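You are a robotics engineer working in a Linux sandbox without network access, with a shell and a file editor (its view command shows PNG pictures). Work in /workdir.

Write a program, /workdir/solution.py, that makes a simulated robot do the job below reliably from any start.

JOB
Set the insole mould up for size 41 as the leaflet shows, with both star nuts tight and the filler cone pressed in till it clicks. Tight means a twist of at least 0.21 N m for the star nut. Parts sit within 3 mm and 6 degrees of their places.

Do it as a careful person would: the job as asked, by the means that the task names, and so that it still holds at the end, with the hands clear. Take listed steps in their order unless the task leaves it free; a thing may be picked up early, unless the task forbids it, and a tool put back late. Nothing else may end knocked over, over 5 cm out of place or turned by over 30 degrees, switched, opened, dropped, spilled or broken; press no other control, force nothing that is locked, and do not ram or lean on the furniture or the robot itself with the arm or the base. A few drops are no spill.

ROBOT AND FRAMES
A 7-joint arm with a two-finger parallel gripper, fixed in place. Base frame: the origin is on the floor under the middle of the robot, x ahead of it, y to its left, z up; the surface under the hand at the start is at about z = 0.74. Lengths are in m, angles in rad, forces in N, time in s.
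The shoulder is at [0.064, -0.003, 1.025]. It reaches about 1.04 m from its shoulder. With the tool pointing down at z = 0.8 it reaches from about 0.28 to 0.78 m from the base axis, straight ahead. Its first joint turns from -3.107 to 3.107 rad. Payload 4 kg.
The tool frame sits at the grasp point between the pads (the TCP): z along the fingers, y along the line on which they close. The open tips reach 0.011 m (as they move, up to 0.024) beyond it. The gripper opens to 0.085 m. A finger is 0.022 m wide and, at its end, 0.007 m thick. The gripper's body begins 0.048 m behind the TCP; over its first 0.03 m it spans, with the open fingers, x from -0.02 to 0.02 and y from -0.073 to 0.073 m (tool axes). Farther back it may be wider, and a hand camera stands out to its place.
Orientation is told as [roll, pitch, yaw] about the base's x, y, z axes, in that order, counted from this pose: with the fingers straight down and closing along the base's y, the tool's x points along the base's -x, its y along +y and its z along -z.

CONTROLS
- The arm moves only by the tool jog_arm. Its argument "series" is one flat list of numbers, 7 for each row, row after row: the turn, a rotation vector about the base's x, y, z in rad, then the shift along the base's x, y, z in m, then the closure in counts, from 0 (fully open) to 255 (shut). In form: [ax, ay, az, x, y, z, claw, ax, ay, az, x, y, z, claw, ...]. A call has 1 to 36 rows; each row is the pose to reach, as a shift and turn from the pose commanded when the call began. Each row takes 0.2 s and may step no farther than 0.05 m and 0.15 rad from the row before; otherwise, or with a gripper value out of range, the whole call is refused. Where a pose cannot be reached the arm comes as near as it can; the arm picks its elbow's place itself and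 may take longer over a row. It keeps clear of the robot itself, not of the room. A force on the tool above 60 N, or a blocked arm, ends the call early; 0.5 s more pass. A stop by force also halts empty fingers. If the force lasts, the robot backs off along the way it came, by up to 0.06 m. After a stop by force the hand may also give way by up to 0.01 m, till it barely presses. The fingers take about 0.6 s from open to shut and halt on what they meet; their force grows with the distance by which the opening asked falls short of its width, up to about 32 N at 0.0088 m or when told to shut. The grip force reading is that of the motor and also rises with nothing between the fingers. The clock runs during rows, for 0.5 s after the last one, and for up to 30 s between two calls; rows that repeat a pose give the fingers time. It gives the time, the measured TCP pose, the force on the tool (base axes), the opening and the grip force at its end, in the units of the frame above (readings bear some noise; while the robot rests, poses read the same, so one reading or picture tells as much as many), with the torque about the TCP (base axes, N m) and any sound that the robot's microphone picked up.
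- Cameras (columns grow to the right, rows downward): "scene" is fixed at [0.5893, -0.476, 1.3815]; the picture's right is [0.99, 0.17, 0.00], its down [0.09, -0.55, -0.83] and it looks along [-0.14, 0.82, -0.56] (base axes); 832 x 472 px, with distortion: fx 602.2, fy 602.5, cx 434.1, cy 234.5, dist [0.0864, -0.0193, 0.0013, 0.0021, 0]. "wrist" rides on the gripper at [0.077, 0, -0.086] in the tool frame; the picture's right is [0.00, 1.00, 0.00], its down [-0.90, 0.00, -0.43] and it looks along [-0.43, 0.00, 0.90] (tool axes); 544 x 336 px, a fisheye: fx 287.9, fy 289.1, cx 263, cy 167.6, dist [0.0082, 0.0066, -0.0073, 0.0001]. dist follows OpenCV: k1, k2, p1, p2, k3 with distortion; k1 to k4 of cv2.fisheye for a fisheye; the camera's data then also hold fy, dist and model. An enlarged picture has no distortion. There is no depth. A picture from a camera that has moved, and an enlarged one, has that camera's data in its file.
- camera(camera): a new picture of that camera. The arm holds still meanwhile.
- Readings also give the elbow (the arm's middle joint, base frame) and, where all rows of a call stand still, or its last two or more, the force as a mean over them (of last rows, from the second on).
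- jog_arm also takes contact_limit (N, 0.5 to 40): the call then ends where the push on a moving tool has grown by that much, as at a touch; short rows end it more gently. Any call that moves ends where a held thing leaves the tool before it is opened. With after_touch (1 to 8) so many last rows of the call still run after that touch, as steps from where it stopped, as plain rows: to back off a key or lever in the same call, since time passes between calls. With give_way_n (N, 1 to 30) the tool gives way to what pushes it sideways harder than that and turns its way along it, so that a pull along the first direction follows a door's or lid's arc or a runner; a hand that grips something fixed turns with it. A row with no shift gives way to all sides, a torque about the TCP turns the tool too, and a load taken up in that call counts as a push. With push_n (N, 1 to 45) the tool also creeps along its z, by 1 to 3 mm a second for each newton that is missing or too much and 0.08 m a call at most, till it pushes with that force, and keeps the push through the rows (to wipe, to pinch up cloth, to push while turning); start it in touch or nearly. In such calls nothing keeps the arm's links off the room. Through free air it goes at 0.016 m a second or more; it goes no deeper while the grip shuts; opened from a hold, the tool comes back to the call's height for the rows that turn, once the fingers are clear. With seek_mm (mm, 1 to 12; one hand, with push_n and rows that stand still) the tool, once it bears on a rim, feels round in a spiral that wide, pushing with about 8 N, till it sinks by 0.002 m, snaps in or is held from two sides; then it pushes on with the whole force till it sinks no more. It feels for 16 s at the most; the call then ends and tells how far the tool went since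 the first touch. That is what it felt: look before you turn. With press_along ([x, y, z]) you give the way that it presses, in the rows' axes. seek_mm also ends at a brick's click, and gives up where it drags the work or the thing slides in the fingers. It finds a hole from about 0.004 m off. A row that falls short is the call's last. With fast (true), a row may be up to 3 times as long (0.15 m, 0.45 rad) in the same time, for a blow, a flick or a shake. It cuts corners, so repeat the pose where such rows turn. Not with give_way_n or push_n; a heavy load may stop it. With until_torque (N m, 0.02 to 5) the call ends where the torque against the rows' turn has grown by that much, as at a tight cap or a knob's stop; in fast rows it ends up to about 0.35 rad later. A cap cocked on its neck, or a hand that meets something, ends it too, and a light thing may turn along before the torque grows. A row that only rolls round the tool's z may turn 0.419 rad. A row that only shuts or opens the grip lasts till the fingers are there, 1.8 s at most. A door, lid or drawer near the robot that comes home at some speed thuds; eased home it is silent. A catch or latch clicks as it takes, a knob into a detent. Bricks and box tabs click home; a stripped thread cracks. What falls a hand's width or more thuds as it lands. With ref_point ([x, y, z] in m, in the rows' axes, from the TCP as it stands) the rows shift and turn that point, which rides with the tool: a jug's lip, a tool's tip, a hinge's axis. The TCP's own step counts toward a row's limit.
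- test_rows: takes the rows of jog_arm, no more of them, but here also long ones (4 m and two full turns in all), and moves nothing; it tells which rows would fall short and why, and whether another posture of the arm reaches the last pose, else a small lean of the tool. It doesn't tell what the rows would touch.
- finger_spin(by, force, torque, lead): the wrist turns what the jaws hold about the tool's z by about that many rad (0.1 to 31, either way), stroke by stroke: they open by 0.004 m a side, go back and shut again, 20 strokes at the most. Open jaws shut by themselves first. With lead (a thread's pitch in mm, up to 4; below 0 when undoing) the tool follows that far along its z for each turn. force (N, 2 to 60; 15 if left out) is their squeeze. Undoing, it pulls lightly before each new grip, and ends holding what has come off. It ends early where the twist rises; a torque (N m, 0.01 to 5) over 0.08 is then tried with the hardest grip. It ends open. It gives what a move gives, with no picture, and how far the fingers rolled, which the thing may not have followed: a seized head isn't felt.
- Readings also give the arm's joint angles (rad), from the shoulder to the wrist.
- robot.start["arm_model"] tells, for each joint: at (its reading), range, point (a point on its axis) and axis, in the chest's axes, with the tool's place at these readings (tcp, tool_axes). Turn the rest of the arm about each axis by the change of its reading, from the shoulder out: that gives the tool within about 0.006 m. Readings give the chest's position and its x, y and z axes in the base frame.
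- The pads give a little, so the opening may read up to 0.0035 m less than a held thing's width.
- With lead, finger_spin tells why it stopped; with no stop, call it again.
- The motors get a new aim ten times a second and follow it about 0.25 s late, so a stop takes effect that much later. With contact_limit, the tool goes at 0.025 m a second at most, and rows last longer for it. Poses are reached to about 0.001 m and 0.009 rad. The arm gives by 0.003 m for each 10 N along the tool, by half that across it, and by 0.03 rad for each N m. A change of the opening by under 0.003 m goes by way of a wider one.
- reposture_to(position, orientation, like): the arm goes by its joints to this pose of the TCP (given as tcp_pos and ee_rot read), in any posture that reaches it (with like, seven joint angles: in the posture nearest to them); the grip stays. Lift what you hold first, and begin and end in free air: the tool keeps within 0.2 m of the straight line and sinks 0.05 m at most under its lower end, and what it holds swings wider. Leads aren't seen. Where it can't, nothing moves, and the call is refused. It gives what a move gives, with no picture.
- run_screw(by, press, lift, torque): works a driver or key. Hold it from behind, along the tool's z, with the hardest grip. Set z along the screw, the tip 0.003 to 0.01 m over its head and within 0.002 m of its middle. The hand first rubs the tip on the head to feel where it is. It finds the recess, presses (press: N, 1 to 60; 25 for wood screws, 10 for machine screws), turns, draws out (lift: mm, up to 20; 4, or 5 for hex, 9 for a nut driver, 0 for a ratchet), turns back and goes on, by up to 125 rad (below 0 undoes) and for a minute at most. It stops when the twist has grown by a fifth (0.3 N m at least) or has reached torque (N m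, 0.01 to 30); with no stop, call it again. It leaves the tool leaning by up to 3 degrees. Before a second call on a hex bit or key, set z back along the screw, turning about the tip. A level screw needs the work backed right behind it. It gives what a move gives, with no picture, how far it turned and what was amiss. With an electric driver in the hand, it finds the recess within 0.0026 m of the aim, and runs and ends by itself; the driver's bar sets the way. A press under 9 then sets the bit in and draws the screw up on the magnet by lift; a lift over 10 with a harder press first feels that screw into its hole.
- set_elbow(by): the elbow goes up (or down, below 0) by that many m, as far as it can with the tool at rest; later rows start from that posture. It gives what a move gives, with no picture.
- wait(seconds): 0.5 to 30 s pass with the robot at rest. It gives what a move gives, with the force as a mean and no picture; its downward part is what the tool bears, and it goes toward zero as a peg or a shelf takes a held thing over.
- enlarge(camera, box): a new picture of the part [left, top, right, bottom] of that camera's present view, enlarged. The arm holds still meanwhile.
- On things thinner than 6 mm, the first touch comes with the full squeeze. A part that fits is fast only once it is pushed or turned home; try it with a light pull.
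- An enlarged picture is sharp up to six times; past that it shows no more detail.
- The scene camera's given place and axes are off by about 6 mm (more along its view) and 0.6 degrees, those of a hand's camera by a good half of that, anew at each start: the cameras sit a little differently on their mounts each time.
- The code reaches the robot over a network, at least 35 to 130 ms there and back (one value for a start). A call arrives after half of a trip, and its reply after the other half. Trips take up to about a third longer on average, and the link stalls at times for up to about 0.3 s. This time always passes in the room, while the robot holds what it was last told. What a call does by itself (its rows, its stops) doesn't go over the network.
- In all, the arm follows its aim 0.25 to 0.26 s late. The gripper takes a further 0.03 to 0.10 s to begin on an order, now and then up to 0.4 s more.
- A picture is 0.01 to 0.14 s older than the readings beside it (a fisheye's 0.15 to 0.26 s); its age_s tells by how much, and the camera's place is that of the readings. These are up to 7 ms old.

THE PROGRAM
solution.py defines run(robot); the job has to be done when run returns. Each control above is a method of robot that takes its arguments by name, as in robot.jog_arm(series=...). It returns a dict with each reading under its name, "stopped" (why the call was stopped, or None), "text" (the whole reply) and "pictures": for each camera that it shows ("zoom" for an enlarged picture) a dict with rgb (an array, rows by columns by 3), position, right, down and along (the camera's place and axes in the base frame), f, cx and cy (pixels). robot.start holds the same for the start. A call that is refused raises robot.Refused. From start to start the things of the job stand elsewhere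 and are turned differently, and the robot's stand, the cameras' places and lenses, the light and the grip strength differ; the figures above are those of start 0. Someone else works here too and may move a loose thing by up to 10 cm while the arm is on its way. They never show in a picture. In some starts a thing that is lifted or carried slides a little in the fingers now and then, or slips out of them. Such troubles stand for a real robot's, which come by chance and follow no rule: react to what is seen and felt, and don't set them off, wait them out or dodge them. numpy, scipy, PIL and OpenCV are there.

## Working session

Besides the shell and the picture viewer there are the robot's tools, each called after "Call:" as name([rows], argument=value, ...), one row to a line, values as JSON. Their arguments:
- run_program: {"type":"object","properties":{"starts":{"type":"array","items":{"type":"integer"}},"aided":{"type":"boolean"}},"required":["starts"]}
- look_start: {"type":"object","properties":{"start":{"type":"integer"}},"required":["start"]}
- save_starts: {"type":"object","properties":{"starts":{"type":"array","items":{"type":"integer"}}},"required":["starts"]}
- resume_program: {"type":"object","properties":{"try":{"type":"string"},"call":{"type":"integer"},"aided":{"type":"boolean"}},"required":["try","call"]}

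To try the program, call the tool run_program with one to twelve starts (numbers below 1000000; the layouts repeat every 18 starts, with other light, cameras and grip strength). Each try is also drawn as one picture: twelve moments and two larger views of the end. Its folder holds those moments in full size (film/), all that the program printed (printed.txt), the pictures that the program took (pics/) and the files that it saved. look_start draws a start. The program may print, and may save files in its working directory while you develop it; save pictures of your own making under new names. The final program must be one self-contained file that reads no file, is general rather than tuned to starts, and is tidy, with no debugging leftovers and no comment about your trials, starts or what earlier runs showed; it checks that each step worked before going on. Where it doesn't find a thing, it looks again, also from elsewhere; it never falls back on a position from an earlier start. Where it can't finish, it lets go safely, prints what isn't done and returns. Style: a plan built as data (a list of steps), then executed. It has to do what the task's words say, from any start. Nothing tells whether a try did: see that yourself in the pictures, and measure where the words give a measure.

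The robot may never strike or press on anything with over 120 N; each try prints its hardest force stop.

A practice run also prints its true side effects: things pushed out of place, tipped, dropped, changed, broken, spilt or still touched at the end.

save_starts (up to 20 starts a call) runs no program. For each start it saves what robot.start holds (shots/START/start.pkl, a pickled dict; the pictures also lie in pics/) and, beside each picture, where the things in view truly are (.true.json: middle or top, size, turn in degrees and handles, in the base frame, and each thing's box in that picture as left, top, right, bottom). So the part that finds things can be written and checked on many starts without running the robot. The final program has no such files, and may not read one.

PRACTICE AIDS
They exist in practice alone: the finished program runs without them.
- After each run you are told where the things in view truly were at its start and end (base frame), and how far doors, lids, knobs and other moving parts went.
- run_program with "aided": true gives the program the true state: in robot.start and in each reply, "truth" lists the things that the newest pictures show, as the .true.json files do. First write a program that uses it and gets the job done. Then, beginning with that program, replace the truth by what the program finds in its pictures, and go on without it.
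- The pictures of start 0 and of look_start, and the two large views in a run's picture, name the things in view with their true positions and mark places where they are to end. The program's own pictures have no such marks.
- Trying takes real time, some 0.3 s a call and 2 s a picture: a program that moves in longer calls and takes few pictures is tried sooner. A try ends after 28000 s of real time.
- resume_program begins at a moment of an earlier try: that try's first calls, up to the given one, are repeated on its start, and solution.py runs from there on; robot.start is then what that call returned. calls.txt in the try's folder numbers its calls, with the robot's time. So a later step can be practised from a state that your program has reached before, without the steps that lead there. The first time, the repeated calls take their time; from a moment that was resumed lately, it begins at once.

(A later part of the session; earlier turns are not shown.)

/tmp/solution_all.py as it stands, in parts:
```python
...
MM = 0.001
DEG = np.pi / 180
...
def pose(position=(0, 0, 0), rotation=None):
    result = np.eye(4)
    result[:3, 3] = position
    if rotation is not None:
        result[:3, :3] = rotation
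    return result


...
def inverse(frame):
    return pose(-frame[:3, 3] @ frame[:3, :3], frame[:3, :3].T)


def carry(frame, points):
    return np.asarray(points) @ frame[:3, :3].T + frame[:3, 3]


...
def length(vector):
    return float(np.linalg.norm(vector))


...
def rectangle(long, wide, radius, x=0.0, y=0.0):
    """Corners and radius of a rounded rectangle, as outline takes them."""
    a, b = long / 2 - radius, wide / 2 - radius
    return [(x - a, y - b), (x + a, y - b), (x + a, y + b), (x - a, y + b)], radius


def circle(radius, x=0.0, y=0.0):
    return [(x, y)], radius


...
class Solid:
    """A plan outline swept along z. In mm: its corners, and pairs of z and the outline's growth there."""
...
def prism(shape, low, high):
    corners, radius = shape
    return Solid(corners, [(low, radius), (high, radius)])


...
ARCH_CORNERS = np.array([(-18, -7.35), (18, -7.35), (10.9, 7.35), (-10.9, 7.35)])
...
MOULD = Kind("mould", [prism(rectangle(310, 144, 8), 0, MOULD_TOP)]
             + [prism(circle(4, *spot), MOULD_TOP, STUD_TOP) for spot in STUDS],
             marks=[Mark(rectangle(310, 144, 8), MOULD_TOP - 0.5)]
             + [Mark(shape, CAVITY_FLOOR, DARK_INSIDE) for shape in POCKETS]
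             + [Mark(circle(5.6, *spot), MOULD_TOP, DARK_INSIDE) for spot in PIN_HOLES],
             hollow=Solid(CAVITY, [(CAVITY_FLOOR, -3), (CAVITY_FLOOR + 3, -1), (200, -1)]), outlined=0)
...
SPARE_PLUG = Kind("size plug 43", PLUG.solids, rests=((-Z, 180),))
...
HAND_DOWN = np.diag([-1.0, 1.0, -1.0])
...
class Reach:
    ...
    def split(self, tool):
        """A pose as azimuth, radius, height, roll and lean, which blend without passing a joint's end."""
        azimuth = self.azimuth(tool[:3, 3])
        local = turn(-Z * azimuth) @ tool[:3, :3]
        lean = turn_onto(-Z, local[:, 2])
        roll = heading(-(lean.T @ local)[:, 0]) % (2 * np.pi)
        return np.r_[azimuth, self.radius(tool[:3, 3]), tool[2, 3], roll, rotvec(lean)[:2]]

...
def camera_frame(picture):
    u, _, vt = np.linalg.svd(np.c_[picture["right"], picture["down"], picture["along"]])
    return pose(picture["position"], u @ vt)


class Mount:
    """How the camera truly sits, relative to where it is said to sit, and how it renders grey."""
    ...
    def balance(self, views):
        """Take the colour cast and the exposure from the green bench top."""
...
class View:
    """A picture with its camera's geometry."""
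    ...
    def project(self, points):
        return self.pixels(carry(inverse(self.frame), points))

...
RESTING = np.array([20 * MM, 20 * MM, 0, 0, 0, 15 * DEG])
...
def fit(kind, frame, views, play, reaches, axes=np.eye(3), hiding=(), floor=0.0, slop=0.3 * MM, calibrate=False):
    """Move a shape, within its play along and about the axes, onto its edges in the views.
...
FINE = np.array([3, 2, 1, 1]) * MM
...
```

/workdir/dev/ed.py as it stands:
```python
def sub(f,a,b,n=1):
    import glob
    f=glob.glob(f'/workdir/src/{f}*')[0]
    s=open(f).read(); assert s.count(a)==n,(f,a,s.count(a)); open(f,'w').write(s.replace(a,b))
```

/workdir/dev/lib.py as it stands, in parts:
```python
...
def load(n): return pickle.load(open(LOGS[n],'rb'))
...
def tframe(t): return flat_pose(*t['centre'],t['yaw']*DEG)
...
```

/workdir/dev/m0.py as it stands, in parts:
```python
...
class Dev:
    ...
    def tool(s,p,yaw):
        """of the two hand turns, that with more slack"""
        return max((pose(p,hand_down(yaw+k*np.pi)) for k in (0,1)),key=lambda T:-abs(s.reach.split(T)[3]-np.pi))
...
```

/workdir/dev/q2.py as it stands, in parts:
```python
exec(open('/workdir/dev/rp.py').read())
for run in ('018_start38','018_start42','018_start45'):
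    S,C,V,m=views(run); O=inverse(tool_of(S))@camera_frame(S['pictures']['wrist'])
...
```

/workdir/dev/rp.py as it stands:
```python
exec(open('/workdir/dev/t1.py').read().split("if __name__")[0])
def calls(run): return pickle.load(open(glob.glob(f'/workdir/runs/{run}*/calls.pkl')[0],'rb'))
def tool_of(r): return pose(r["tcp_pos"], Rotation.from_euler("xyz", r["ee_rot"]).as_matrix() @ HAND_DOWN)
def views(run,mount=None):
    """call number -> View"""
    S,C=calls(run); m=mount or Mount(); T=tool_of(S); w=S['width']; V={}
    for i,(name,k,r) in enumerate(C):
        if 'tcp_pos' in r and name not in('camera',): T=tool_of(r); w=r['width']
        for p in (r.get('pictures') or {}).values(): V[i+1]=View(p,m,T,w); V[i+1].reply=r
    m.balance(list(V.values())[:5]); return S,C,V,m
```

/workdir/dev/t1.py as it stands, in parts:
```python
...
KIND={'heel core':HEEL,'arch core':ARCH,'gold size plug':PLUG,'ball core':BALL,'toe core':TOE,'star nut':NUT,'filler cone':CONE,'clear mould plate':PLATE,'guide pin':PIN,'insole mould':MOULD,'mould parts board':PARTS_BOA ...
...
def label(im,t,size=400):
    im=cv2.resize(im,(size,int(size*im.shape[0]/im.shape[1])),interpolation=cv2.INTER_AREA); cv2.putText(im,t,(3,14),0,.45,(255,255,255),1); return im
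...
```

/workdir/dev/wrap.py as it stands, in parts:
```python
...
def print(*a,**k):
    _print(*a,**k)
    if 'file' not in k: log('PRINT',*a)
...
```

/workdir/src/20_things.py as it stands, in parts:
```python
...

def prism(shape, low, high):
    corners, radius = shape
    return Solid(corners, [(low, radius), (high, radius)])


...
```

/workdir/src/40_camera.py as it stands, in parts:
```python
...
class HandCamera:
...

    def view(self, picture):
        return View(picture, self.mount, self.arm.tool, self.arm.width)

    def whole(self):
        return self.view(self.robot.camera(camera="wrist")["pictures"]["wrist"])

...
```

```bash
cd /workdir && cat dev/lib.py; cat > dev/w1.py <<'E'
exec(open('/workdir/dev/rp.py').read())
S,C,V,m=views('018_start45')
ims=[]
for n in (56,78,64,88,167,147):
    ims.append(label(V[n].rgb.copy(),str(n),600))
h=max(i.shape[0] for i in ims)
cv2.imwrite('dev/v/a.png',np.vstack([np.hstack(ims[:3]),np.hstack(ims[3:])])[...,::-1])
print(V[56].rgb.shape, V[56].focal)
print([t for t in V[78].reply['truth']])
E
python3 dev/w1.py
```

```text
import glob,pickle,json,sys,time
DEBUG=0
src=''.join(open(f).read() for f in sorted(glob.glob('/workdir/src/*.py')))
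exec(compile(src,'solution_all','exec'))
open('/tmp/solution_all.py','w').write(src)
np.set_printoptions(precision=2,suppress=True,linewidth=200)
LOGS={int(f.split('start')[1].split('/')[0]):f for f in sorted(glob.glob('/workdir/runs/01[23]_start*/log.pkl'))}
def load(n): return pickle.load(open(LOGS[n],'rb'))
def truth(n):
    T={}
    for k in (n,n%18,n%18+18):
        for f in glob.glob(f'/workdir/shots/{k}/pics/*.true.json'):
            for t in json.load(open(f))['things']: T.setdefault((t['name'],tuple(t['centre'][:2])),t)
    return list(T.values())
def tframe(t): return flat_pose(*t['centre'],t['yaw']*DEG)
def ortho(v,frame,z,hx,hy,res):
    gx,gy=np.meshgrid(np.arange(-hx,hx+res/2,res),np.arange(hy,-hy-res/2,-res)); P=carry(frame,np.stack([gx,gy,gx*0],-1)); P[...,2]=z
    return v.sample(v.rgb,v.project(P))
def save(name,im): cv2.imwrite('/workdir/dev/v/'+name,np.ascontiguousarray(im[...,::-1]) if im.ndim==3 else im)
def grid(ims,cols):
    H=max(i.shape[0] for i in ims); W=max(i.shape[1] for i in ims); ims=[cv2.copyMakeBorder(i,0,H-i.shape[0],0,W-i.shape[1],0) for i in ims]; ims+=[ims[0]*0]*(-len(ims)%cols)
    return np.vstack([np.hstack(ims[k:k+cols]) for k in range(0,len(ims),cols)])
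(544, 544, 3) [906. 906.]
[{'name': 'insole mould', 'centre': [0.353, 0.479, 0.767], 'size': [0.31, 0.144, 0.054], 'yaw': -46.0, 'tilt': 0, 'foot_top_z': [0.74, 0.794]}, {'name': 'heel core', 'centre': [0.286, 0.547, 0.772], 'size': [0.028, 0.028, 0.014], 'yaw': 66.0, 'tilt': 0, 'foot_top_z': [0.764, 0.779]}, {'name': 'arch core', 'centre': [0.322, 0.505, 0.761], 'size': [0.042, 0.021, 0.014], 'yaw': -46.0, 'tilt': 0, 'foot_top_z': [0.754, 0.768]}, {'name': 'gold size plug', 'centre': [0.487, 0.118, 0.765], 'size': [0.026, 0.018, 0.014], 'yaw': -43.0, 'tilt': 0, 'foot_top_z': [0.758, 0.772]}, {'name': 'ball core', 'centre': [0.458, 0.241, 0.765], 'size': [0.02, 0.036, 0.014], 'yaw': -43.0, 'tilt': 0, 'foot_top_z': [0.758, 0.772]}, {'name': 'toe core', 'centre': [0.391, 0.209, 0.765], 'size': [0.017, 0.017, 0.014], 'yaw': 169.0, 'tilt': 0, 'foot_top_z': [0.758, 0.772]}, {'name': 'guide pin', 'centre': [0.546, 0.343, 0.767], 'size': [0.01, 0.01, 0.045], 'yaw': 137.0, 'tilt': 0, 'foot_top_z': [0.745, 0.79]}, {'name': 'guide pin', 'centre': [0.619, 0.275, 0.767], 'size': [0.01, 0.01, 0.045], 'yaw': 137.0, 'tilt': 0, 'foot_top_z': [0.745, 0.79]}, {'name': 'clear mould plate', 'centre': [0.068, 0.686, 0.783], 'size': [0.29, 0.136, 0.04], 'yaw': 42.0, 'tilt': 0, 'foot_top_z': [0.763, 0.803]}, {'name': 'star nut', 'centre': [0.254, 0.388, 0.749], 'size': [0.032, 0.028, 0.019], 'yaw': 65.0, 'tilt': 0, 'foot_top_z': [0.74, 0.759]}, {'name': 'star nut', 'centre': [0.05, 0.497, 0.758], 'size': [0.032, 0.028, 0.019], 'yaw': 126.0, 'tilt': 0, 'foot_top_z': [0.749, 0.768]}, {'name': 'filler cone', 'centre': [0.334, 0.322, 0.764], 'size': [0.04, 0.038, 0.049], 'yaw': 4.0, 'tilt': 0, 'foot_top_z': [0.74, 0.789]}, {'name': 'mould lid board', 'centre': [0.096, 0.655, 0.751], 'size': [0.24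, 0.31, 0.023], 'yaw': -48.0, 'tilt': 0, 'foot_top_z': [0.74, 0.763]}, {'name': 'mould leaflet', 'centre': [0.526, 0.685, 0.873], 'size': [0.42, 0.193, 0.265], 'yaw': -31.0, 'tilt': 0, 'foot_top_z': [0.74, 1.005]}, {'name': 'mould parts board', 'centre': [0.515, 0.236, 0.749], 'size': [0.19, 0.29, 0.018], 'yaw': -43.0, 'tilt': 0, 'foot_top_z': [0.74, 0.758]}, {'name': 'grey size plug', 'centre': [0.443, 0.159, 0.765], 'size': [0.026, 0.018, 0.014], 'yaw': -43.0, 'tilt': 0, 'foot_top_z': [0.758, 0.772]}]
```

View /workdir/dev/v/a.png

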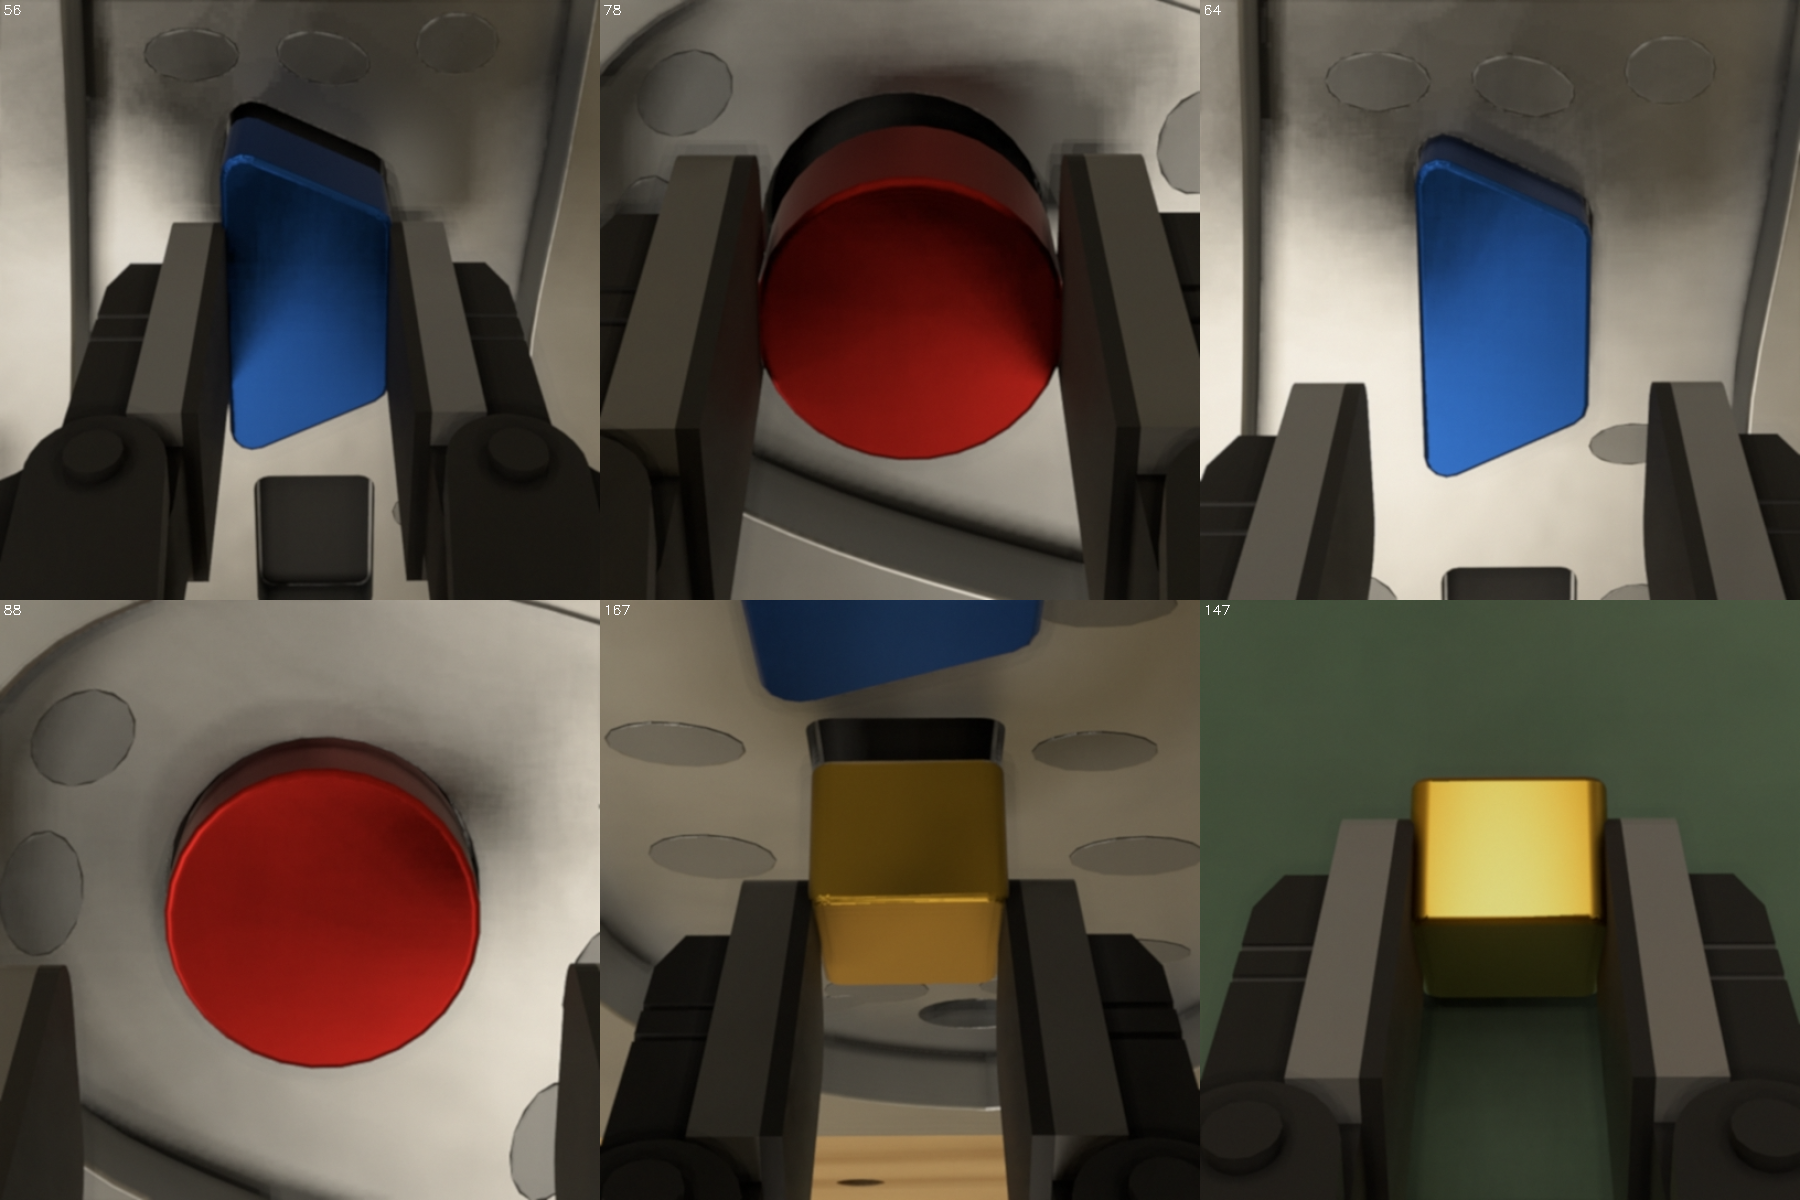

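```bash
cd /workdir && cat > /tmp/e.py <<'E'
exec(open('/workdir/dev/ed.py').read())
sub('40','''    def view(self, picture):
        return View(picture, self.mount, self.arm.tool, self.arm.width)
''','''    def view(self, picture):
        view = View(picture, self.mount, self.arm.tool, self.arm.width)
        view.stated = self.arm.tool @ self.offset
        return view
''')
sub('20','''def prism(shape, low, high):
    corners, radius = shape
    return Solid(corners, [(low, radius), (high, radius)])
''','''def prism(shape, low, high, bevel=0.0):
    corners, radius = shape
    walls = [(low + bevel, radius), (high - bevel, radius)]
    return Solid(corners, [(low, radius - bevel), *walls, (high, radius - bevel)] if bevel else walls)
''')
E
python3 /tmp/e.py
cat > dev/rp.py <<'E'
exec(open('/workdir/dev/t1.py').read().split("if __name__")[0])
KIND['grey size plug']=SPARE_PLUG
def calls(run): return pickle.load(open(glob.glob(f'/workdir/runs/{run}*/calls.pkl')[0],'rb'))
def tool_of(r): return pose(r["tcp_pos"], Rotation.from_euler("xyz", r["ee_rot"]).as_matrix() @ HAND_DOWN)
def views(run,mount=None,cal=True):
    """call number -> View"""
    S,C=calls(run); m=mount or Mount(); T=tool_of(S); w=S['width']; V={}
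    O=inverse(T)@camera_frame(S['pictures']['wrist'])
    for i,(name,k,r) in enumerate(C):
        if 'tcp_pos' in r and name not in('camera','enlarge'): T=tool_of(r); w=r['width']
        for p in (r.get('pictures') or {}).values():
            if name in('camera','enlarge') and k['camera']=='wrist': V[i+1]=View(p,m,T,w); V[i+1].reply=r; V[i+1].stated=T@O
    vs=list(V.values()); m.balance(vs[:5])
    if cal and S.get('truth'):
        t=[t for t in S['truth'] if t['name']=='insole mould'][0]; F=tframe(t); F[2,3]=.74
        m.F,s=fit(MOULD,F,vs[5:9],RESTING,np.array([12,8,5,3,2,1,1,1])*MM,calibrate=True)
    return S,C,V,m
E
cat > dev/w2.py <<'E'
exec(open('/workdir/dev/rp.py').read())
import dataclasses
shapes={'heel core':circle(14),'arch core':(ARCH_CORNERS,3.15),'gold size plug':rectangle(26,18,2),'ball core':rectangle(20,36,8.5),'toe core':circle(8.5)}
res={}
for run in ('018_start38','018_start42','018_start45'):
    S,C,V,m=views(run); print(run,m.offsets[:3]*1e3,m.offsets[3:]/DEG)
    for n,v in V.items():
        if v.focal[0]<500: continue
        for t in v.reply.get('truth',[]):
            if t['name'] in shapes and t['tilt']==0:
                px=v.project(np.array(t['centre']))
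                if length(px-v.size/2)>90: continue
                if min(abs(t['centre'][2]-z) for z in (.747,.761,.765))>1e-4: continue
                if length(v.tool[:3,3]-t['centre'])<.034: continue
                row=[]
                for b in (0,.3,.5,.8):
                    K=dataclasses.replace(KIND[t['name']],solids=[prism(shapes[t['name']],-7,7,b)])
                    fl=.759 if abs(t['centre'][2]-.761)<1e-4 else 0
                    G,s0=fit(K,tframe(t),[v],RESTING,FINE,floor=fl)
                    H,s=fit(K,G,[v],RESTING+[0,0,.02,0,0,0],np.array([2,1,1,1,1])*MM,floor=fl)
                    d=length(G[:3,3]-v.eye); row+=[(length(H[:3,3]-v.eye)/d-1)*100,s0]
                res.setdefault(t['name'],[]).append([d*1e3]+row)
for k,r in res.items():
    r=np.array(r); print(k,len(r)); print(r[np.argsort(r[:,0])][:7]); print(' mean',r.mean(0))
E
python3 dev/w2.py
```

```text
018_start38 [0.83 0.33 6.76] [ 0.46 -0.1   0.  ]
018_start42 [-2.23  5.01  3.18] [ 0.05 -0.04  0.2 ]
018_start45 [0.94 1.12 1.6 ] [-0.04  0.07  0.04]
heel core 5
[[163.7    1.7    0.93   0.71   0.98   0.49   0.94   0.19   0.74]
 [163.7    1.73   1.     0.09   1.    -1.13   1.    -3.03   0.73]
 [211.85   1.71   0.89   0.52   0.96   0.07   0.96   0.5    0.71]
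 [216.11   1.55   0.92   0.36   0.96  -0.23   0.94  -0.31   0.69]
 [218.01   1.31   0.95   0.11   0.95  -0.61   0.93  -0.74   0.65]]
 mean [194.67   1.6    0.94   0.36   0.97  -0.28   0.95  -0.68   0.7 ]
toe core 6
[[155.4    2.55   0.98  -0.8    0.99  -2.91   0.96  -5.8    0.72]
 [161.36   3.56   0.9    2.61   0.89   1.99   0.95   0.96   0.81]
 [197.92   2.24   0.96   0.29   0.97  -0.58   0.96  -0.67   0.68]
 [213.19   1.78   0.99  -0.02   0.98  -0.31   0.9    0.32   0.6 ]
 [216.05   1.96   0.95  -0.18   0.96  -1.06   0.94  -1.05   0.6 ]
 [242.2    5.45   0.58   3.3    0.77   1.57   0.84  -0.93   0.77]]
 mean [197.69   2.92   0.9    0.87   0.92  -0.22   0.92  -1.19   0.7 ]
gold size plug 9
[[158.28   3.25   0.87   2.09   1.     0.89   0.99   1.5    0.87]
 [161.05   1.68   0.96   0.33   0.98  -0.04   0.96   0.39   0.75]
 [161.33   1.93   1.    -0.04   1.    -1.79   0.98  -3.92   0.77]
 [161.34   1.58   1.     0.23   1.     0.3    0.97   0.43   0.83]
 [166.83   1.74   0.99  -0.17   1.    -1.88   0.98  -3.55   0.75]
 [195.02   1.99   0.94   0.98   0.99   0.42   0.96   0.26   0.79]
 [199.56   1.55   0.91   0.82   0.93   0.14   0.92  -0.13   0.77]]
 mean [179.37   1.99   0.95   0.62   0.98  -0.27   0.96  -0.8    0.78]
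ball core 6
[[156.68   1.61   0.96   0.7    0.96   0.38   0.93  -0.1    0.73]
 [160.35   1.03   0.99  -0.73   0.99  -1.93   0.91  -3.67   0.71]
 [196.51   1.94   0.85   0.84   0.96   0.47   0.96   0.45   0.77]
 [197.91   1.17   0.96  -0.     0.97  -0.6    0.95  -0.42   0.65]
 [200.05   1.89   0.92   0.74   0.98   0.1    0.97  -0.29   0.75]
 [242.19   1.32   0.84  -0.15   0.85  -0.91   0.81  -1.32   0.66]]
 mean [192.28   1.49   0.92   0.23   0.95  -0.41   0.92  -0.89   0.71]
arch core 3
[[162.27   1.65   1.    -0.05   0.99  -1.29   0.98  -2.57   0.72]
 [162.33   1.69   0.99   0.74   0.99   0.37   0.94  -0.05   0.77]
 [219.13   0.85   0.94  -0.47   0.95  -1.47   0.91  -3.24   0.58]]
 mean [181.25   1.4    0.97   0.07   0.98  -0.8    0.95  -1.95   0.69]
```

```bash
cd /workdir && cat > dev/w3.py <<'E'
exec(open('/workdir/dev/rp.py').read())
S,C,V,m=views(sys.argv[1]); a,b=int(sys.argv[2]),int(sys.argv[3]); name=sys.argv[4]
for i in range(a,b+1):
    n,k,r=C[i-1]; T=tool_of(r) if 'tcp_pos' in r else None
    t=[t for t in r.get('truth',[]) if name in t['name']]
    s=k.get('series'); 
    print(i,n,{a:b for a,b in k.items() if a not in('series','box','camera')},len(s)//7 if s else '',np.array(s[-4:-1])*1e3 if s else '',T[:3,3]*1e3 if T is not None else '', 'w%.1f'%(r['width']*1e3) if 'width' in r else '',r.get('contact_force'),r.get('clock'),[(x['centre'],x['tilt'],x['yaw']) for x in t], carry(inverse(T),t[0]['centre'])*1e3 if t and T is not None else '')
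E
python3 dev/w3.py 018_start45 296 313 ball; cut -c1-200 runs/018_start38/trace.txt | sed -n 42,80p
```

```text
296 jog_arm {} 16 [  28.23 -168.27    4.32] [458.7 237.2 819.4] w33.1 [-0.2, -0.3, 0.1] 532.0 [([0.458, 0.241, 0.765], 0, -43.0)] [ 2.22 -2.75 54.42]
297 enlarge {}     None None [([0.458, 0.241, 0.765], 0, -43.0)] 
298 jog_arm {'contact_limit': 6} 3 [  0.59  -0.57 -21.62] [458.6 237.8 797.2] w33.1 [0.0, 0.4, -0.4] 533.8 [([0.458, 0.241, 0.765], 0, -43.0)] [ 2.22 -1.65 32.25]
299 jog_arm {'contact_limit': 6} 4 [ -0.31   0.23 -15.  ] [458.6 237.  781.8] w33.1 [0.2, -0.7, 0.9] 535.4 [([0.458, 0.241, 0.765], 0, -43.0)] [ 2.67 -2.66 16.86]
300 jog_arm {} 3 [-0.41  3.76  5.91] [458.4 241.  787.4] w33.1 [-0.4, -0.6, -0.6] 536.7 [([0.458, 0.241, 0.765], 0, -43.0)] [-0.34  0.33 22.4 ]
301 jog_arm {} 1 [0. 0. 0.] [458.3 240.8 787.3] w20.0 [0.2, -0.1, -0.2] 537.7 [([0.458, 0.241, 0.765], 0, -43.0)] [-0.12  0.27 22.3 ]
302 jog_arm {} 4 [ 0.  0. 15.] [459.3 241.3 802.8] w20.0 [-0.9, -0.6, -0.5] 539.2 [([0.458, 0.241, 0.781], 0, -43.0)] [-1.21 -0.14 21.81]
303 jog_arm {} 11 [-63.25 197.95  12.49] [394.7 438.2 815.5] w20.0 [0.7, 0.3, -0.2] 542.0 [([0.394, 0.438, 0.793], 1, -46.0)] [-0.8  -0.25 22.5 ]
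304 jog_arm {'contact_limit': 6} 5 [  0.     0.   -20.19] [395.6 438.2 795. ] w20.0 [0.0, -0.7, -0.9] 543.9 [([0.395, 0.438, 0.773], 1, -46.0)] [-0.72 -0.19 22.  ]
305 enlarge {}     None None [([0.395, 0.438, 0.773], 1, -46.0)] 
306 jog_arm {} 3 [-0.61  0.56 -0.17] [394.4 439.3 795.1] w20.0 [0.3, -1.1, 0.3] 545.3 [([0.394, 0.439, 0.773], 1, -46.0)] [-0.65  0.02 22.1 ]
307 jog_arm {} 3 [ 0.59 -0.54 -0.27] [395.3 439.1 794.8] w20.0 [0.1, -0.1, 0.2] 546.6 [([0.395, 0.439, 0.773], 1, -46.0)] [-0.28 -0.2  21.8 ]
308 camera {}     None None [([0.395, 0.439, 0.773], 1, -46.0)] 
309 jog_arm {'contact_limit': 3} 5 [  0.     0.   -13.97] [395.  438.7 787.5] w20.0 [-1.5, -1.5, 1.6] 548.4 [([0.395, 0.438, 0.765], 2, -46.0)] [-0.44  0.43 22.5 ]
310 jog_arm {'push_n': 8, 'seek_mm': 4, 'press_along': [0, 0, -1]} 3 [0. 0. 0.] [394.7 438.1 783.3] w20.0 [0.6, -1.9, 0.6] 555.0 [([0.394, 0.438, 0.761], 1, -46.0)] [-0.53 -0.46 22.3 ]
311 jog_arm {} 1 [0. 0. 0.] [394.7 438.1 783.2] w26.7 [0.0, -0.3, -0.5] 556.0 [([0.394, 0.438, 0.761], 0, -46.0)] [-0.53 -0.46 22.2 ]
312 jog_arm {} 6 [ 0.   0.1 35. ] [395.7 437.6 818.2] w26.7 [0.5, 1.2, 0.6] 557.8 [([0.394, 0.438, 0.761], 0, -46.0)] [-0.83 -1.59 57.2 ]
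313 enlarge {}     None None [([0.394, 0.438, 0.761], 0, -46.0)] 
  71 #44   -> examine False
  71 #44 choose_move arch core(635.5 97.6 747.0 y-56.5 t0.0) arch core True
  71 #44  -> choose_move [Move(c0.65 w21 lean>0 goal(444.1 528.2 761.0 y-31.6 t0.0)) True]
  71 #44 pick arch core(635.5 97.6 747.0 y-56.5 t0.0) Move(c0.65 w21 lean>0 goal(444.1 528.2 761.0 y-31.6 t0.0))
  80 #47  confirm arch core(635.5 97.6 747.0 y-56.5 t0.0)
  80 #48   fit confirm arch core s0.98 d [ 0.1 -0.1 -0. ] [ 0.  -0.   0.1] err[-0.4  0.6  0. ] y123 t180
  80 #48   fit confirm arch core s0.99 d [ 0.   0.3 -1.1] [ 1.2 -0.3  0. ] err[-0.4  0.9 -1.1] y123 t180
  80 #48   fit confirm arch core s0.98 d [0. 0. 0.] [0. 0. 0.] err[-0.4  0.6  0. ] y123 t180
  80 #48   -> confirm True
  86 #53  settle 3 [0.1 0.5 0. ] [-1.7 -1.1 -3. ] w34.4
  89 #55  -> pick True
  89 #55 hover (444.1 528.2 761.0 y-31.6 t0.0) 0.0050
  97 #58  fit measure_grip arch core s0.59 d [0.1 0.  0. ] [0.  0.2 0. ] err[-0.8  0.4  0.2] y148 t180
  97 #58  fit measure_grip arch core s0.89 d [ 2.4  0.1 -1.2] [0.1 2.8 0.1] err[ 1.2 -0.9  1.3] y148 t180
 102 #62  settle 4 [ 0.2  0.2 -0.3] [2.4 7.7 0.7] w20.7
 102 #62 check_mould [arch core(444.3 528.4 770.7 y-31.6 t0.5)]
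 102 #63  fit check_mould mould s0.73 d [ 0.5 -0.4 -0. ] [-0.   0.  -0.3] err[ -0.5  -0.1 -27. ] y-32 t0
 102 #63  -> check_mould True
 102 #63 insert (444.1 528.2 761.0 y-31.6 t0.0) 0.0050
 102 #63  lower (444.1 528.2 761.0 y-31.6 t0.0)
 103 #64   * jog_arm {'contact_limit': 3} stopped in row 4: the force on the tool changed by as much as was asked; the commanded pos  [443.  529.3 789.9] F [-0.3, -0.2, -0.1] w20.7
 103 #64   -> lower 0.0056
 120 #65  * jog_arm {'push_n': 8, 'seek_mm': 4, 'press_along': [0, 0, -1]} None the tool went since the first touch: [0.0022, -0.0031, -0.0026] [445.  526.2 787. ] F [-1.1, 11.3, 5.4] w20.7
 120 #65 PRINT setback: the arch core does not go in
 120 #65 free_hand
 122 #66  put_down (635.6 97.6 747.0 y-56.4 t0.0)
 122 #66   hover (635.6 97.6 747.0 y-56.4 t0.0) .
 130 #68    * jog_arm {'contact_limit': 6} stopped in row 8: the force on the tool changed by as much as was asked; the commanded pos  [638.3  88.4 771.9] F [-0.5, 0.4, 0.4] w20.7
 131 #69  * jog_arm {'contact_limit': 3} stopped in row 2: the force on the tool changed by as much as was asked; the commanded pos  [638.7  88.4 771.9] F [0.4, 0.7, 0.9] w20.7
 131 #69  let_go
 134 #71 locate arch core(638.8 86.5 748.7 y-56.7 t1.4)
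 135 #72  examine arch core(638.8 86.5 748.7 y-56.7 t1.4) [638.8  86.5 748.7]
 137 #74   recognise arch core q0.99 (637.4 87.9 747.0 y-56.3 t0.0) err[-0.6 -0.1  0. ] y123 t180
 137 #74   -> examine True
 137 #74 choose_move arch core(637.4 87.9 747.0 y-56.3 t0.0) arch core True
 137 #74  -> choose_move [Move(c0.65 w21 lean>0 goal(444.1 528.2 761.0 y-31.6 t0.0)) True]
 137 #74 pick arch core(637.4 87.9 747.0 y-56.3 t0.0) Move(c0.65 w21 lean>0 goal(444.1 528.2 761.0 y-31.6 t0.0))
 140 #76  confirm arch core(637.4 87.9 747.0 y-56.3 t0.0)
 140 #77   fit confirm arch core s0.95 d [-0.1 -0.1 -0. ] [-0.   0.  -0.2] err[-0.6 -0.2  0. ] y123 t180
```

```bash
cd /workdir && python3 dev/w3.py 018_start38 76 135 arch | cut -c1-210; cat runs/018_start38/printed.txt | head -30
```

```text
76 jog_arm {} 5 [ 14.96 -18.93 -60.72] [637.1  86.7 805.5] w34.3 [0.2, 0.2, 0.3] 140.3 [([0.638, 0.088, 0.747], 180, 123.0)] [-0.7  -1.65 58.49]
77 enlarge {}     None None [([0.638, 0.088, 0.747], 180, 123.0)] 
78 jog_arm {'contact_limit': 6} 3 [ -0.06  -0.09 -20.  ] [636.4  86.7 786.2] w34.3 [0.1, -0.1, 0.4] 141.8 [([0.638, 0.088, 0.747], 180, 123.0)] [-0.27 -2.17 39.19]
79 jog_arm {'contact_limit': 6} 4 [ -0.   0. -15.] [636.1  87.2 770.9] w34.3 [0.3, -0.5, 0.3] 143.4 [([0.638, 0.088, 0.747], 180, 123.0)] [ 0.34 -2.1  23.89]
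80 jog_arm {} 3 [1.26 0.58 0.38] [637.6  88.2 771. ] w34.3 [-0.2, 0.3, 0.0] 144.6 [([0.638, 0.088, 0.747], 180, 123.0)] [ 0.34 -0.27 24.  ]
81 jog_arm {} 1 [0. 0. 0.] [637.5  88.1 771. ] w20.8 [-0.9, 0.2, 0.1] 145.6 [([0.638, 0.088, 0.747], 180, 123.0)] [ 0.31 -0.19 24.  ]
82 jog_arm {} 4 [ 0.  0. 15.] [637.4  87.8 786.2] w20.8 [0.5, 0.0, 0.3] 146.9 [([0.638, 0.088, 0.762], 180, 123.0)] [ 0.11 -0.49 24.2 ]
83 jog_arm {} 23 [-193.46  440.55   53.72] [444.5 529.  839. ] w20.8 [1.0, 0.4, -0.1] 152.1 [([0.444, 0.529, 0.815], 179, 148.0)] [-0.38  0.26 24.  ]
84 jog_arm {'contact_limit': 6} 7 [  0.   0. -45.] [444.4 528.5 795.3] w20.8 [-0.6, 0.3, -0.8] 154.9 [([0.444, 0.528, 0.771], 179, 148.0)] [-0.03  0.64 24.3 ]
85 enlarge {}     None None [([0.444, 0.528, 0.771], 179, 148.0)] 
86 jog_arm {} 3 [ 1.11 -0.78  1.5 ] [445.6 528.5 797.2] w20.8 [0.2, 0.1, -1.5] 156.2 [([0.445, 0.529, 0.773], 178, 149.0)] [-0.14 -0.02 24.21]
87 jog_arm {} 3 [-0.09 -0.78 -0.4 ] [445.2 527.1 796.3] w20.8 [-0.1, 0.5, 0.1] 157.4 [([0.445, 0.527, 0.772], 178, 149.0)] [ 0.66  0.07 24.29]
88 jog_arm {} 3 [0.31 0.62 0.5 ] [445.3 527.5 797.2] w20.8 [-0.3, 0.0, -1.0] 158.5 [([0.445, 0.528, 0.773], 178, 148.0)] [ 0.21 -0.34 24.2 ]
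89 camera {}     None None [([0.445, 0.528, 0.773], 178, 148.0)] 
90 jog_arm {} 31 [ 34.14 -14.35 177.95] [480.8 512.7 974.7] w20.8 [0.3, 0.0, 0.5] 165.4 [([0.481, 0.513, 0.951], 180, -80.0)] [ 0.26  0.32 23.7 ]
91 camera {}     None None [([0.481, 0.513, 0.951], 180, -80.0)] 
92 jog_arm {} 28 [-57.37 -77.04 -19.56] [422.6 435.7 954.7] w20.8 [0.0, 0.5, 0.0] 171.8 [([0.429, 0.443, 0.933], 156, 178.0)] [ 0.32  0.23 23.77]
93 camera {}     None None [([0.429, 0.444, 0.933], 156, 178.0)] 
94 jog_arm {} 14 [  22.94   89.98 -108.37] [445.7 526.5 846.3] w0.1 [0.1, -0.6, 0.5] 175.3 [([0.443, 0.524, 0.764], 161, 148.0)] [ 1.42  3.77 82.28]
95 jog_arm {} 1 [0. 0. 0.] [445.7 526.5 846.3] w8.1 [0.4, 0.2, 0.0] 176.2 [([0.443, 0.524, 0.764], 161, 148.0)] [ 1.42  3.77 82.28]
96 jog_arm {} 7 [ 0.9  -0.51 34.98] [447.4 525.6 881.7] w8.1 [0.4, 0.1, -1.3] 178.2 [([0.443, 0.524, 0.764], 161, 148.0)] [  0.56   3.97 117.72]
97 jog_arm {} 1 [0. 0. 0.] [447.3 525.6 881.6] w85.1 [0.2, -0.5, -0.1] 179.6 [([0.443, 0.524, 0.764], 161, 148.0)] [  0.65   3.92 117.62]
98 jog_arm {} 4 [-23.02  16.49   5.53] [423.8 541.7 888.7] w85.1 [0.0, 0.3, -0.7] 181.0 [([0.443, 0.524, 0.764], 161, 148.0)] [ 26.19   3.22 124.64]
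99 enlarge {}     None None [([0.443, 0.524, 0.764], 161, 148.0)] 
100 jog_arm {} 1 [0. 0. 0.] [423.9 541.6 888.5] w33.6 [-0.3, -0.1, -0.4] 182.9 [([0.443, 0.524, 0.764], 161, 148.0)] [ 26.18   3.2  124.42]
101 jog_arm {} 5 [ 20.72 -17.69 -62.05] [445.3 524.7 827.2] w33.6 [0.0, -0.5, -0.1] 184.5 [([0.443, 0.524, 0.764], 161, 148.0)] [-1.44  1.76 63.2 ]
102 enlarge {}     None None [([0.443, 0.524, 0.764], 161, 148.0)] 
103 jog_arm {'contact_limit': 6} 3 [  0.51  -0.82 -20.  ] [444.9 523.5 806.7] w33.6 [-0.2, 0.7, 0.4] 186.1 [([0.443, 0.524, 0.764], 161, 148.0)] [-1.82  0.83 42.7 ]
104 jog_arm {'contact_limit': 6} 4 [ -0.   0. -15.] [445.4 524.1 791.3] w33.6 [-0.5, 0.0, -0.4] 187.7 [([0.443, 0.524, 0.764], 161, 148.0)] [-1.86  1.58 27.3 ]
105 jog_arm {} 3 [-1.07 -0.33 -1.02] [443.9 524.1 790.2] w33.6 [-0.9, -0.3, 0.0] 188.8 [([0.443, 0.524, 0.764], 161, 148.0)] [-0.66  0.7  26.2 ]
106 jog_arm {} 1 [0. 0. 0.] [444.8 525.4 796. ] w0.2 [0.2, 0.3, 0.0] 190.0 [([0.444, 0.526, 0.764], 164, 146.0)] [-1.06  0.29 32.  ]
107 jog_arm {} 1 [0. 0. 0.] [445.1 525.3 796.5] w8.0 [0.5, 1.3, 2.0] 191.1 [([0.445, 0.527, 0.763], 166, 146.0)] [-1.17 -1.   33.51]
108 jog_arm {} 7 [ 0. -0. 35.] [445.2 525.5 831.5] w8.0 [-0.4, 0.8, -0.3] 193.1 [([0.445, 0.527, 0.763], 167, 146.0)] [-1.2  -0.46 68.5 ]
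109 jog_arm {} 1 [0. 0. 0.] [445.2 525.5 831.4] w85.0 [-0.1, 0.2, 0.3] 194.5 [([0.445, 0.527, 0.763], 167, 146.0)] [-1.2  -0.46 68.4 ]
110 jog_arm {} 5 [-21.14  15.26  59.05] [424.1 540.5 889.4] w85.0 [0.5, 0.1, 0.8] 196.1 [([0.445, 0.527, 0.763], 167, 146.0)] [ 24.83  -0.94 126.41]
111 enlarge {}     None None [([0.445, 0.527, 0.763], 167, 146.0)] 
112 jog_arm {} 1 [0. 0. 0.] [424.  540.5 888.9] w34.1 [0.3, -0.4, -0.4] 198.0 [([0.445, 0.527, 0.763], 167, 146.0)] [ 24.91  -1.   125.91]
113 jog_arm {} 5 [ 21.62 -12.97 -59.05] [445.7 527.  829.9] w34.1 [-0.4, -0.1, -0.2] 199.6 [([0.445, 0.527, 0.763], 167, 146.0)] [-0.57  0.75 66.9 ]
114 enlarge {}     None None [([0.445, 0.527, 0.763], 167, 146.0)] 
115 jog_arm {'contact_limit': 6} 3 [  0.     0.03 -20.  ] [445.4 527.9 810.8] w34.1 [-0.2, -0.7, 0.7] 201.1 [([0.445, 0.527, 0.763], 167, 146.0)] [ 0.2   1.2  47.79]
116 jog_arm {'contact_limit': 6} 4 [ -0.   0. -15.] [446.4 527.5 796.2] w34.1 [-0.9, 0.7, -0.4] 202.7 [([0.445, 0.527, 0.763], 167, 146.0)] [-0.85  1.39 33.19]
117 jog_arm {} 3 [-1.58 -1.41 -5.92] [444.6 525.6 789.7] w34.1 [0.9, -0.8, 0.1] 203.9 [([0.445, 0.527, 0.763], 167, 146.0)] [-0.5 -1.3 26.7]
118 jog_arm {} 3 [0.22 0.49 0.58] [444.5 526.4 790.6] w34.1 [-0.3, -1.2, -0.3] 205.1 [([0.445, 0.527, 0.763], 167, 146.0)] [ 0.14 -0.89 27.6 ]
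119 jog_arm {} 1 [0. 0. 0.] [445.8 527.1 795.5] w0.3 [-0.3, -0.3, 6.9] 206.3 [([0.445, 0.526, 0.764], 164, 144.0)] [-0.01  1.49 31.49]
120 jog_arm {} 1 [0. 0. 0.] [446.1 527.7 797. ] w8.2 [0.6, 0.2, 2.9] 207.7 [([0.445, 0.526, 0.764], 166, 143.0)] [ 0.03  2.15 32.99]
121 jog_arm {} 7 [ 0. -0. 35.] [444.  526.1 826.6] w8.2 [-1.3, 0.1, 0.1] 209.7 [([0.445, 0.526, 0.764], 166, 143.0)] [ 1.   -0.62 62.6 ]
122 jog_arm {} 1 [0. 0. 0.] [444.  526.1 826.6] w85.4 [0.1, -0.6, -0.5] 211.0 [([0.445, 0.526, 0.764], 166, 143.0)] [ 1.   -0.62 62.6 ]
123 jog_arm {} 5 [-21.16  15.23  59.05] [422.  542.8 885.3] w85.4 [0.1, 0.1, 0.3] 212.7 [([0.445, 0.526, 0.764], 166, 143.0)] [ 28.72  -0.16 121.24]
124 enlarge {}     None None [([0.445, 0.526, 0.764], 166, 143.0)] 
125 jog_arm {} 1 [0. 0. 0.] [422.  542.8 885.3] w34.5 [0.0, -0.3, 0.1] 214.6 [([0.445, 0.526, 0.764], 166, 143.0)] [ 28.72  -0.22 121.24]
126 jog_arm {} 5 [ 21.53 -15.84 -59.05] [445.  527.1 826.4] w34.5 [0.5, 0.7, 1.1] 216.1 [([0.445, 0.526, 0.764], 166, 143.0)] [ 0.68  0.74 62.4 ]
127 enlarge {}     None None [([0.445, 0.526, 0.764], 166, 143.0)] 
128 jog_arm {'contact_limit': 6} 3 [  0.22  -0.03 -20.  ] [445.4 526.2 805.5] w34.5 [0.4, 0.6, -0.1] 217.7 [([0.445, 0.526, 0.764], 166, 143.0)] [-0.19  0.32 41.5 ]
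129 jog_arm {'contact_limit': 6} 4 [ -0.   0. -15.] [444.6 526.1 790.1] w34.5 [0.4, 1.5, 0.2] 219.3 [([0.445, 0.526, 0.764], 166, 143.0)] [ 0.38 -0.22 26.1 ]
130 jog_arm {} 3 [ 0.81 -0.64  0.18] [445.6 525.3 790.2] w34.5 [-0.1, -0.1, 0.3] 220.4 [([0.445, 0.526, 0.764], 166, 143.0)] [-0.9  -0.24 26.2 ]
131 jog_arm {} 1 [0. 0. 0.] [446.3 526.8 795.5] w0.1 [-0.3, -0.4, 5.6] 221.6 [([0.444, 0.526, 0.763], 165, 148.0)] [-1.33  2.27 32.48]
132 jog_arm {} 1 [0. 0. 0.] [446.3 526.7 795.6] w8.1 [-0.7, -0.3, 0.9] 223.2 [([0.444, 0.527, 0.761], 180, 149.0)] [-2.    1.41 34.59]
133 jog_arm {} 7 [ 0. -0. 35.] [445.3 525.4 826.5] w8.1 [-0.7, -0.2, 0.2] 225.2 [([0.444, 0.527, 0.761], 180, 149.0)] [-1.75 -0.46 65.51]
134 jog_arm {} 6 [  0.    0.  103.5] [445.3 525.1 929.1] w8.1 [-0.1, 0.1, -0.3] 226.9 [([0.444, 0.527, 0.761], 180, 149.0)] [ -1.86  -0.7  168.1 ]
setback: the arch core does not go in
setback: the arch core left the fingers
setback: the fingers did not close well on the arch core
setback: the fingers did not close well on the arch core
setback: the fingers did not close well on the arch core
not done: put in the arch core; put in the heel core; put in the size 41 plug; put in the toe core; put in the ball core; put in the first guide pin; put in the second guide pin; lay the clear plate on; tighten the first star nut; tighten the second star nut; press the filler cone in
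t=227 calls=134Traceback (most recent call last):
  File "/workdir/dev/w3.py", line 4, in <module>
    n,k,r=C[i-1]; T=tool_of(r) if 'tcp_pos' in r else None
          ~^^^^^
IndexError: list index out of range
```

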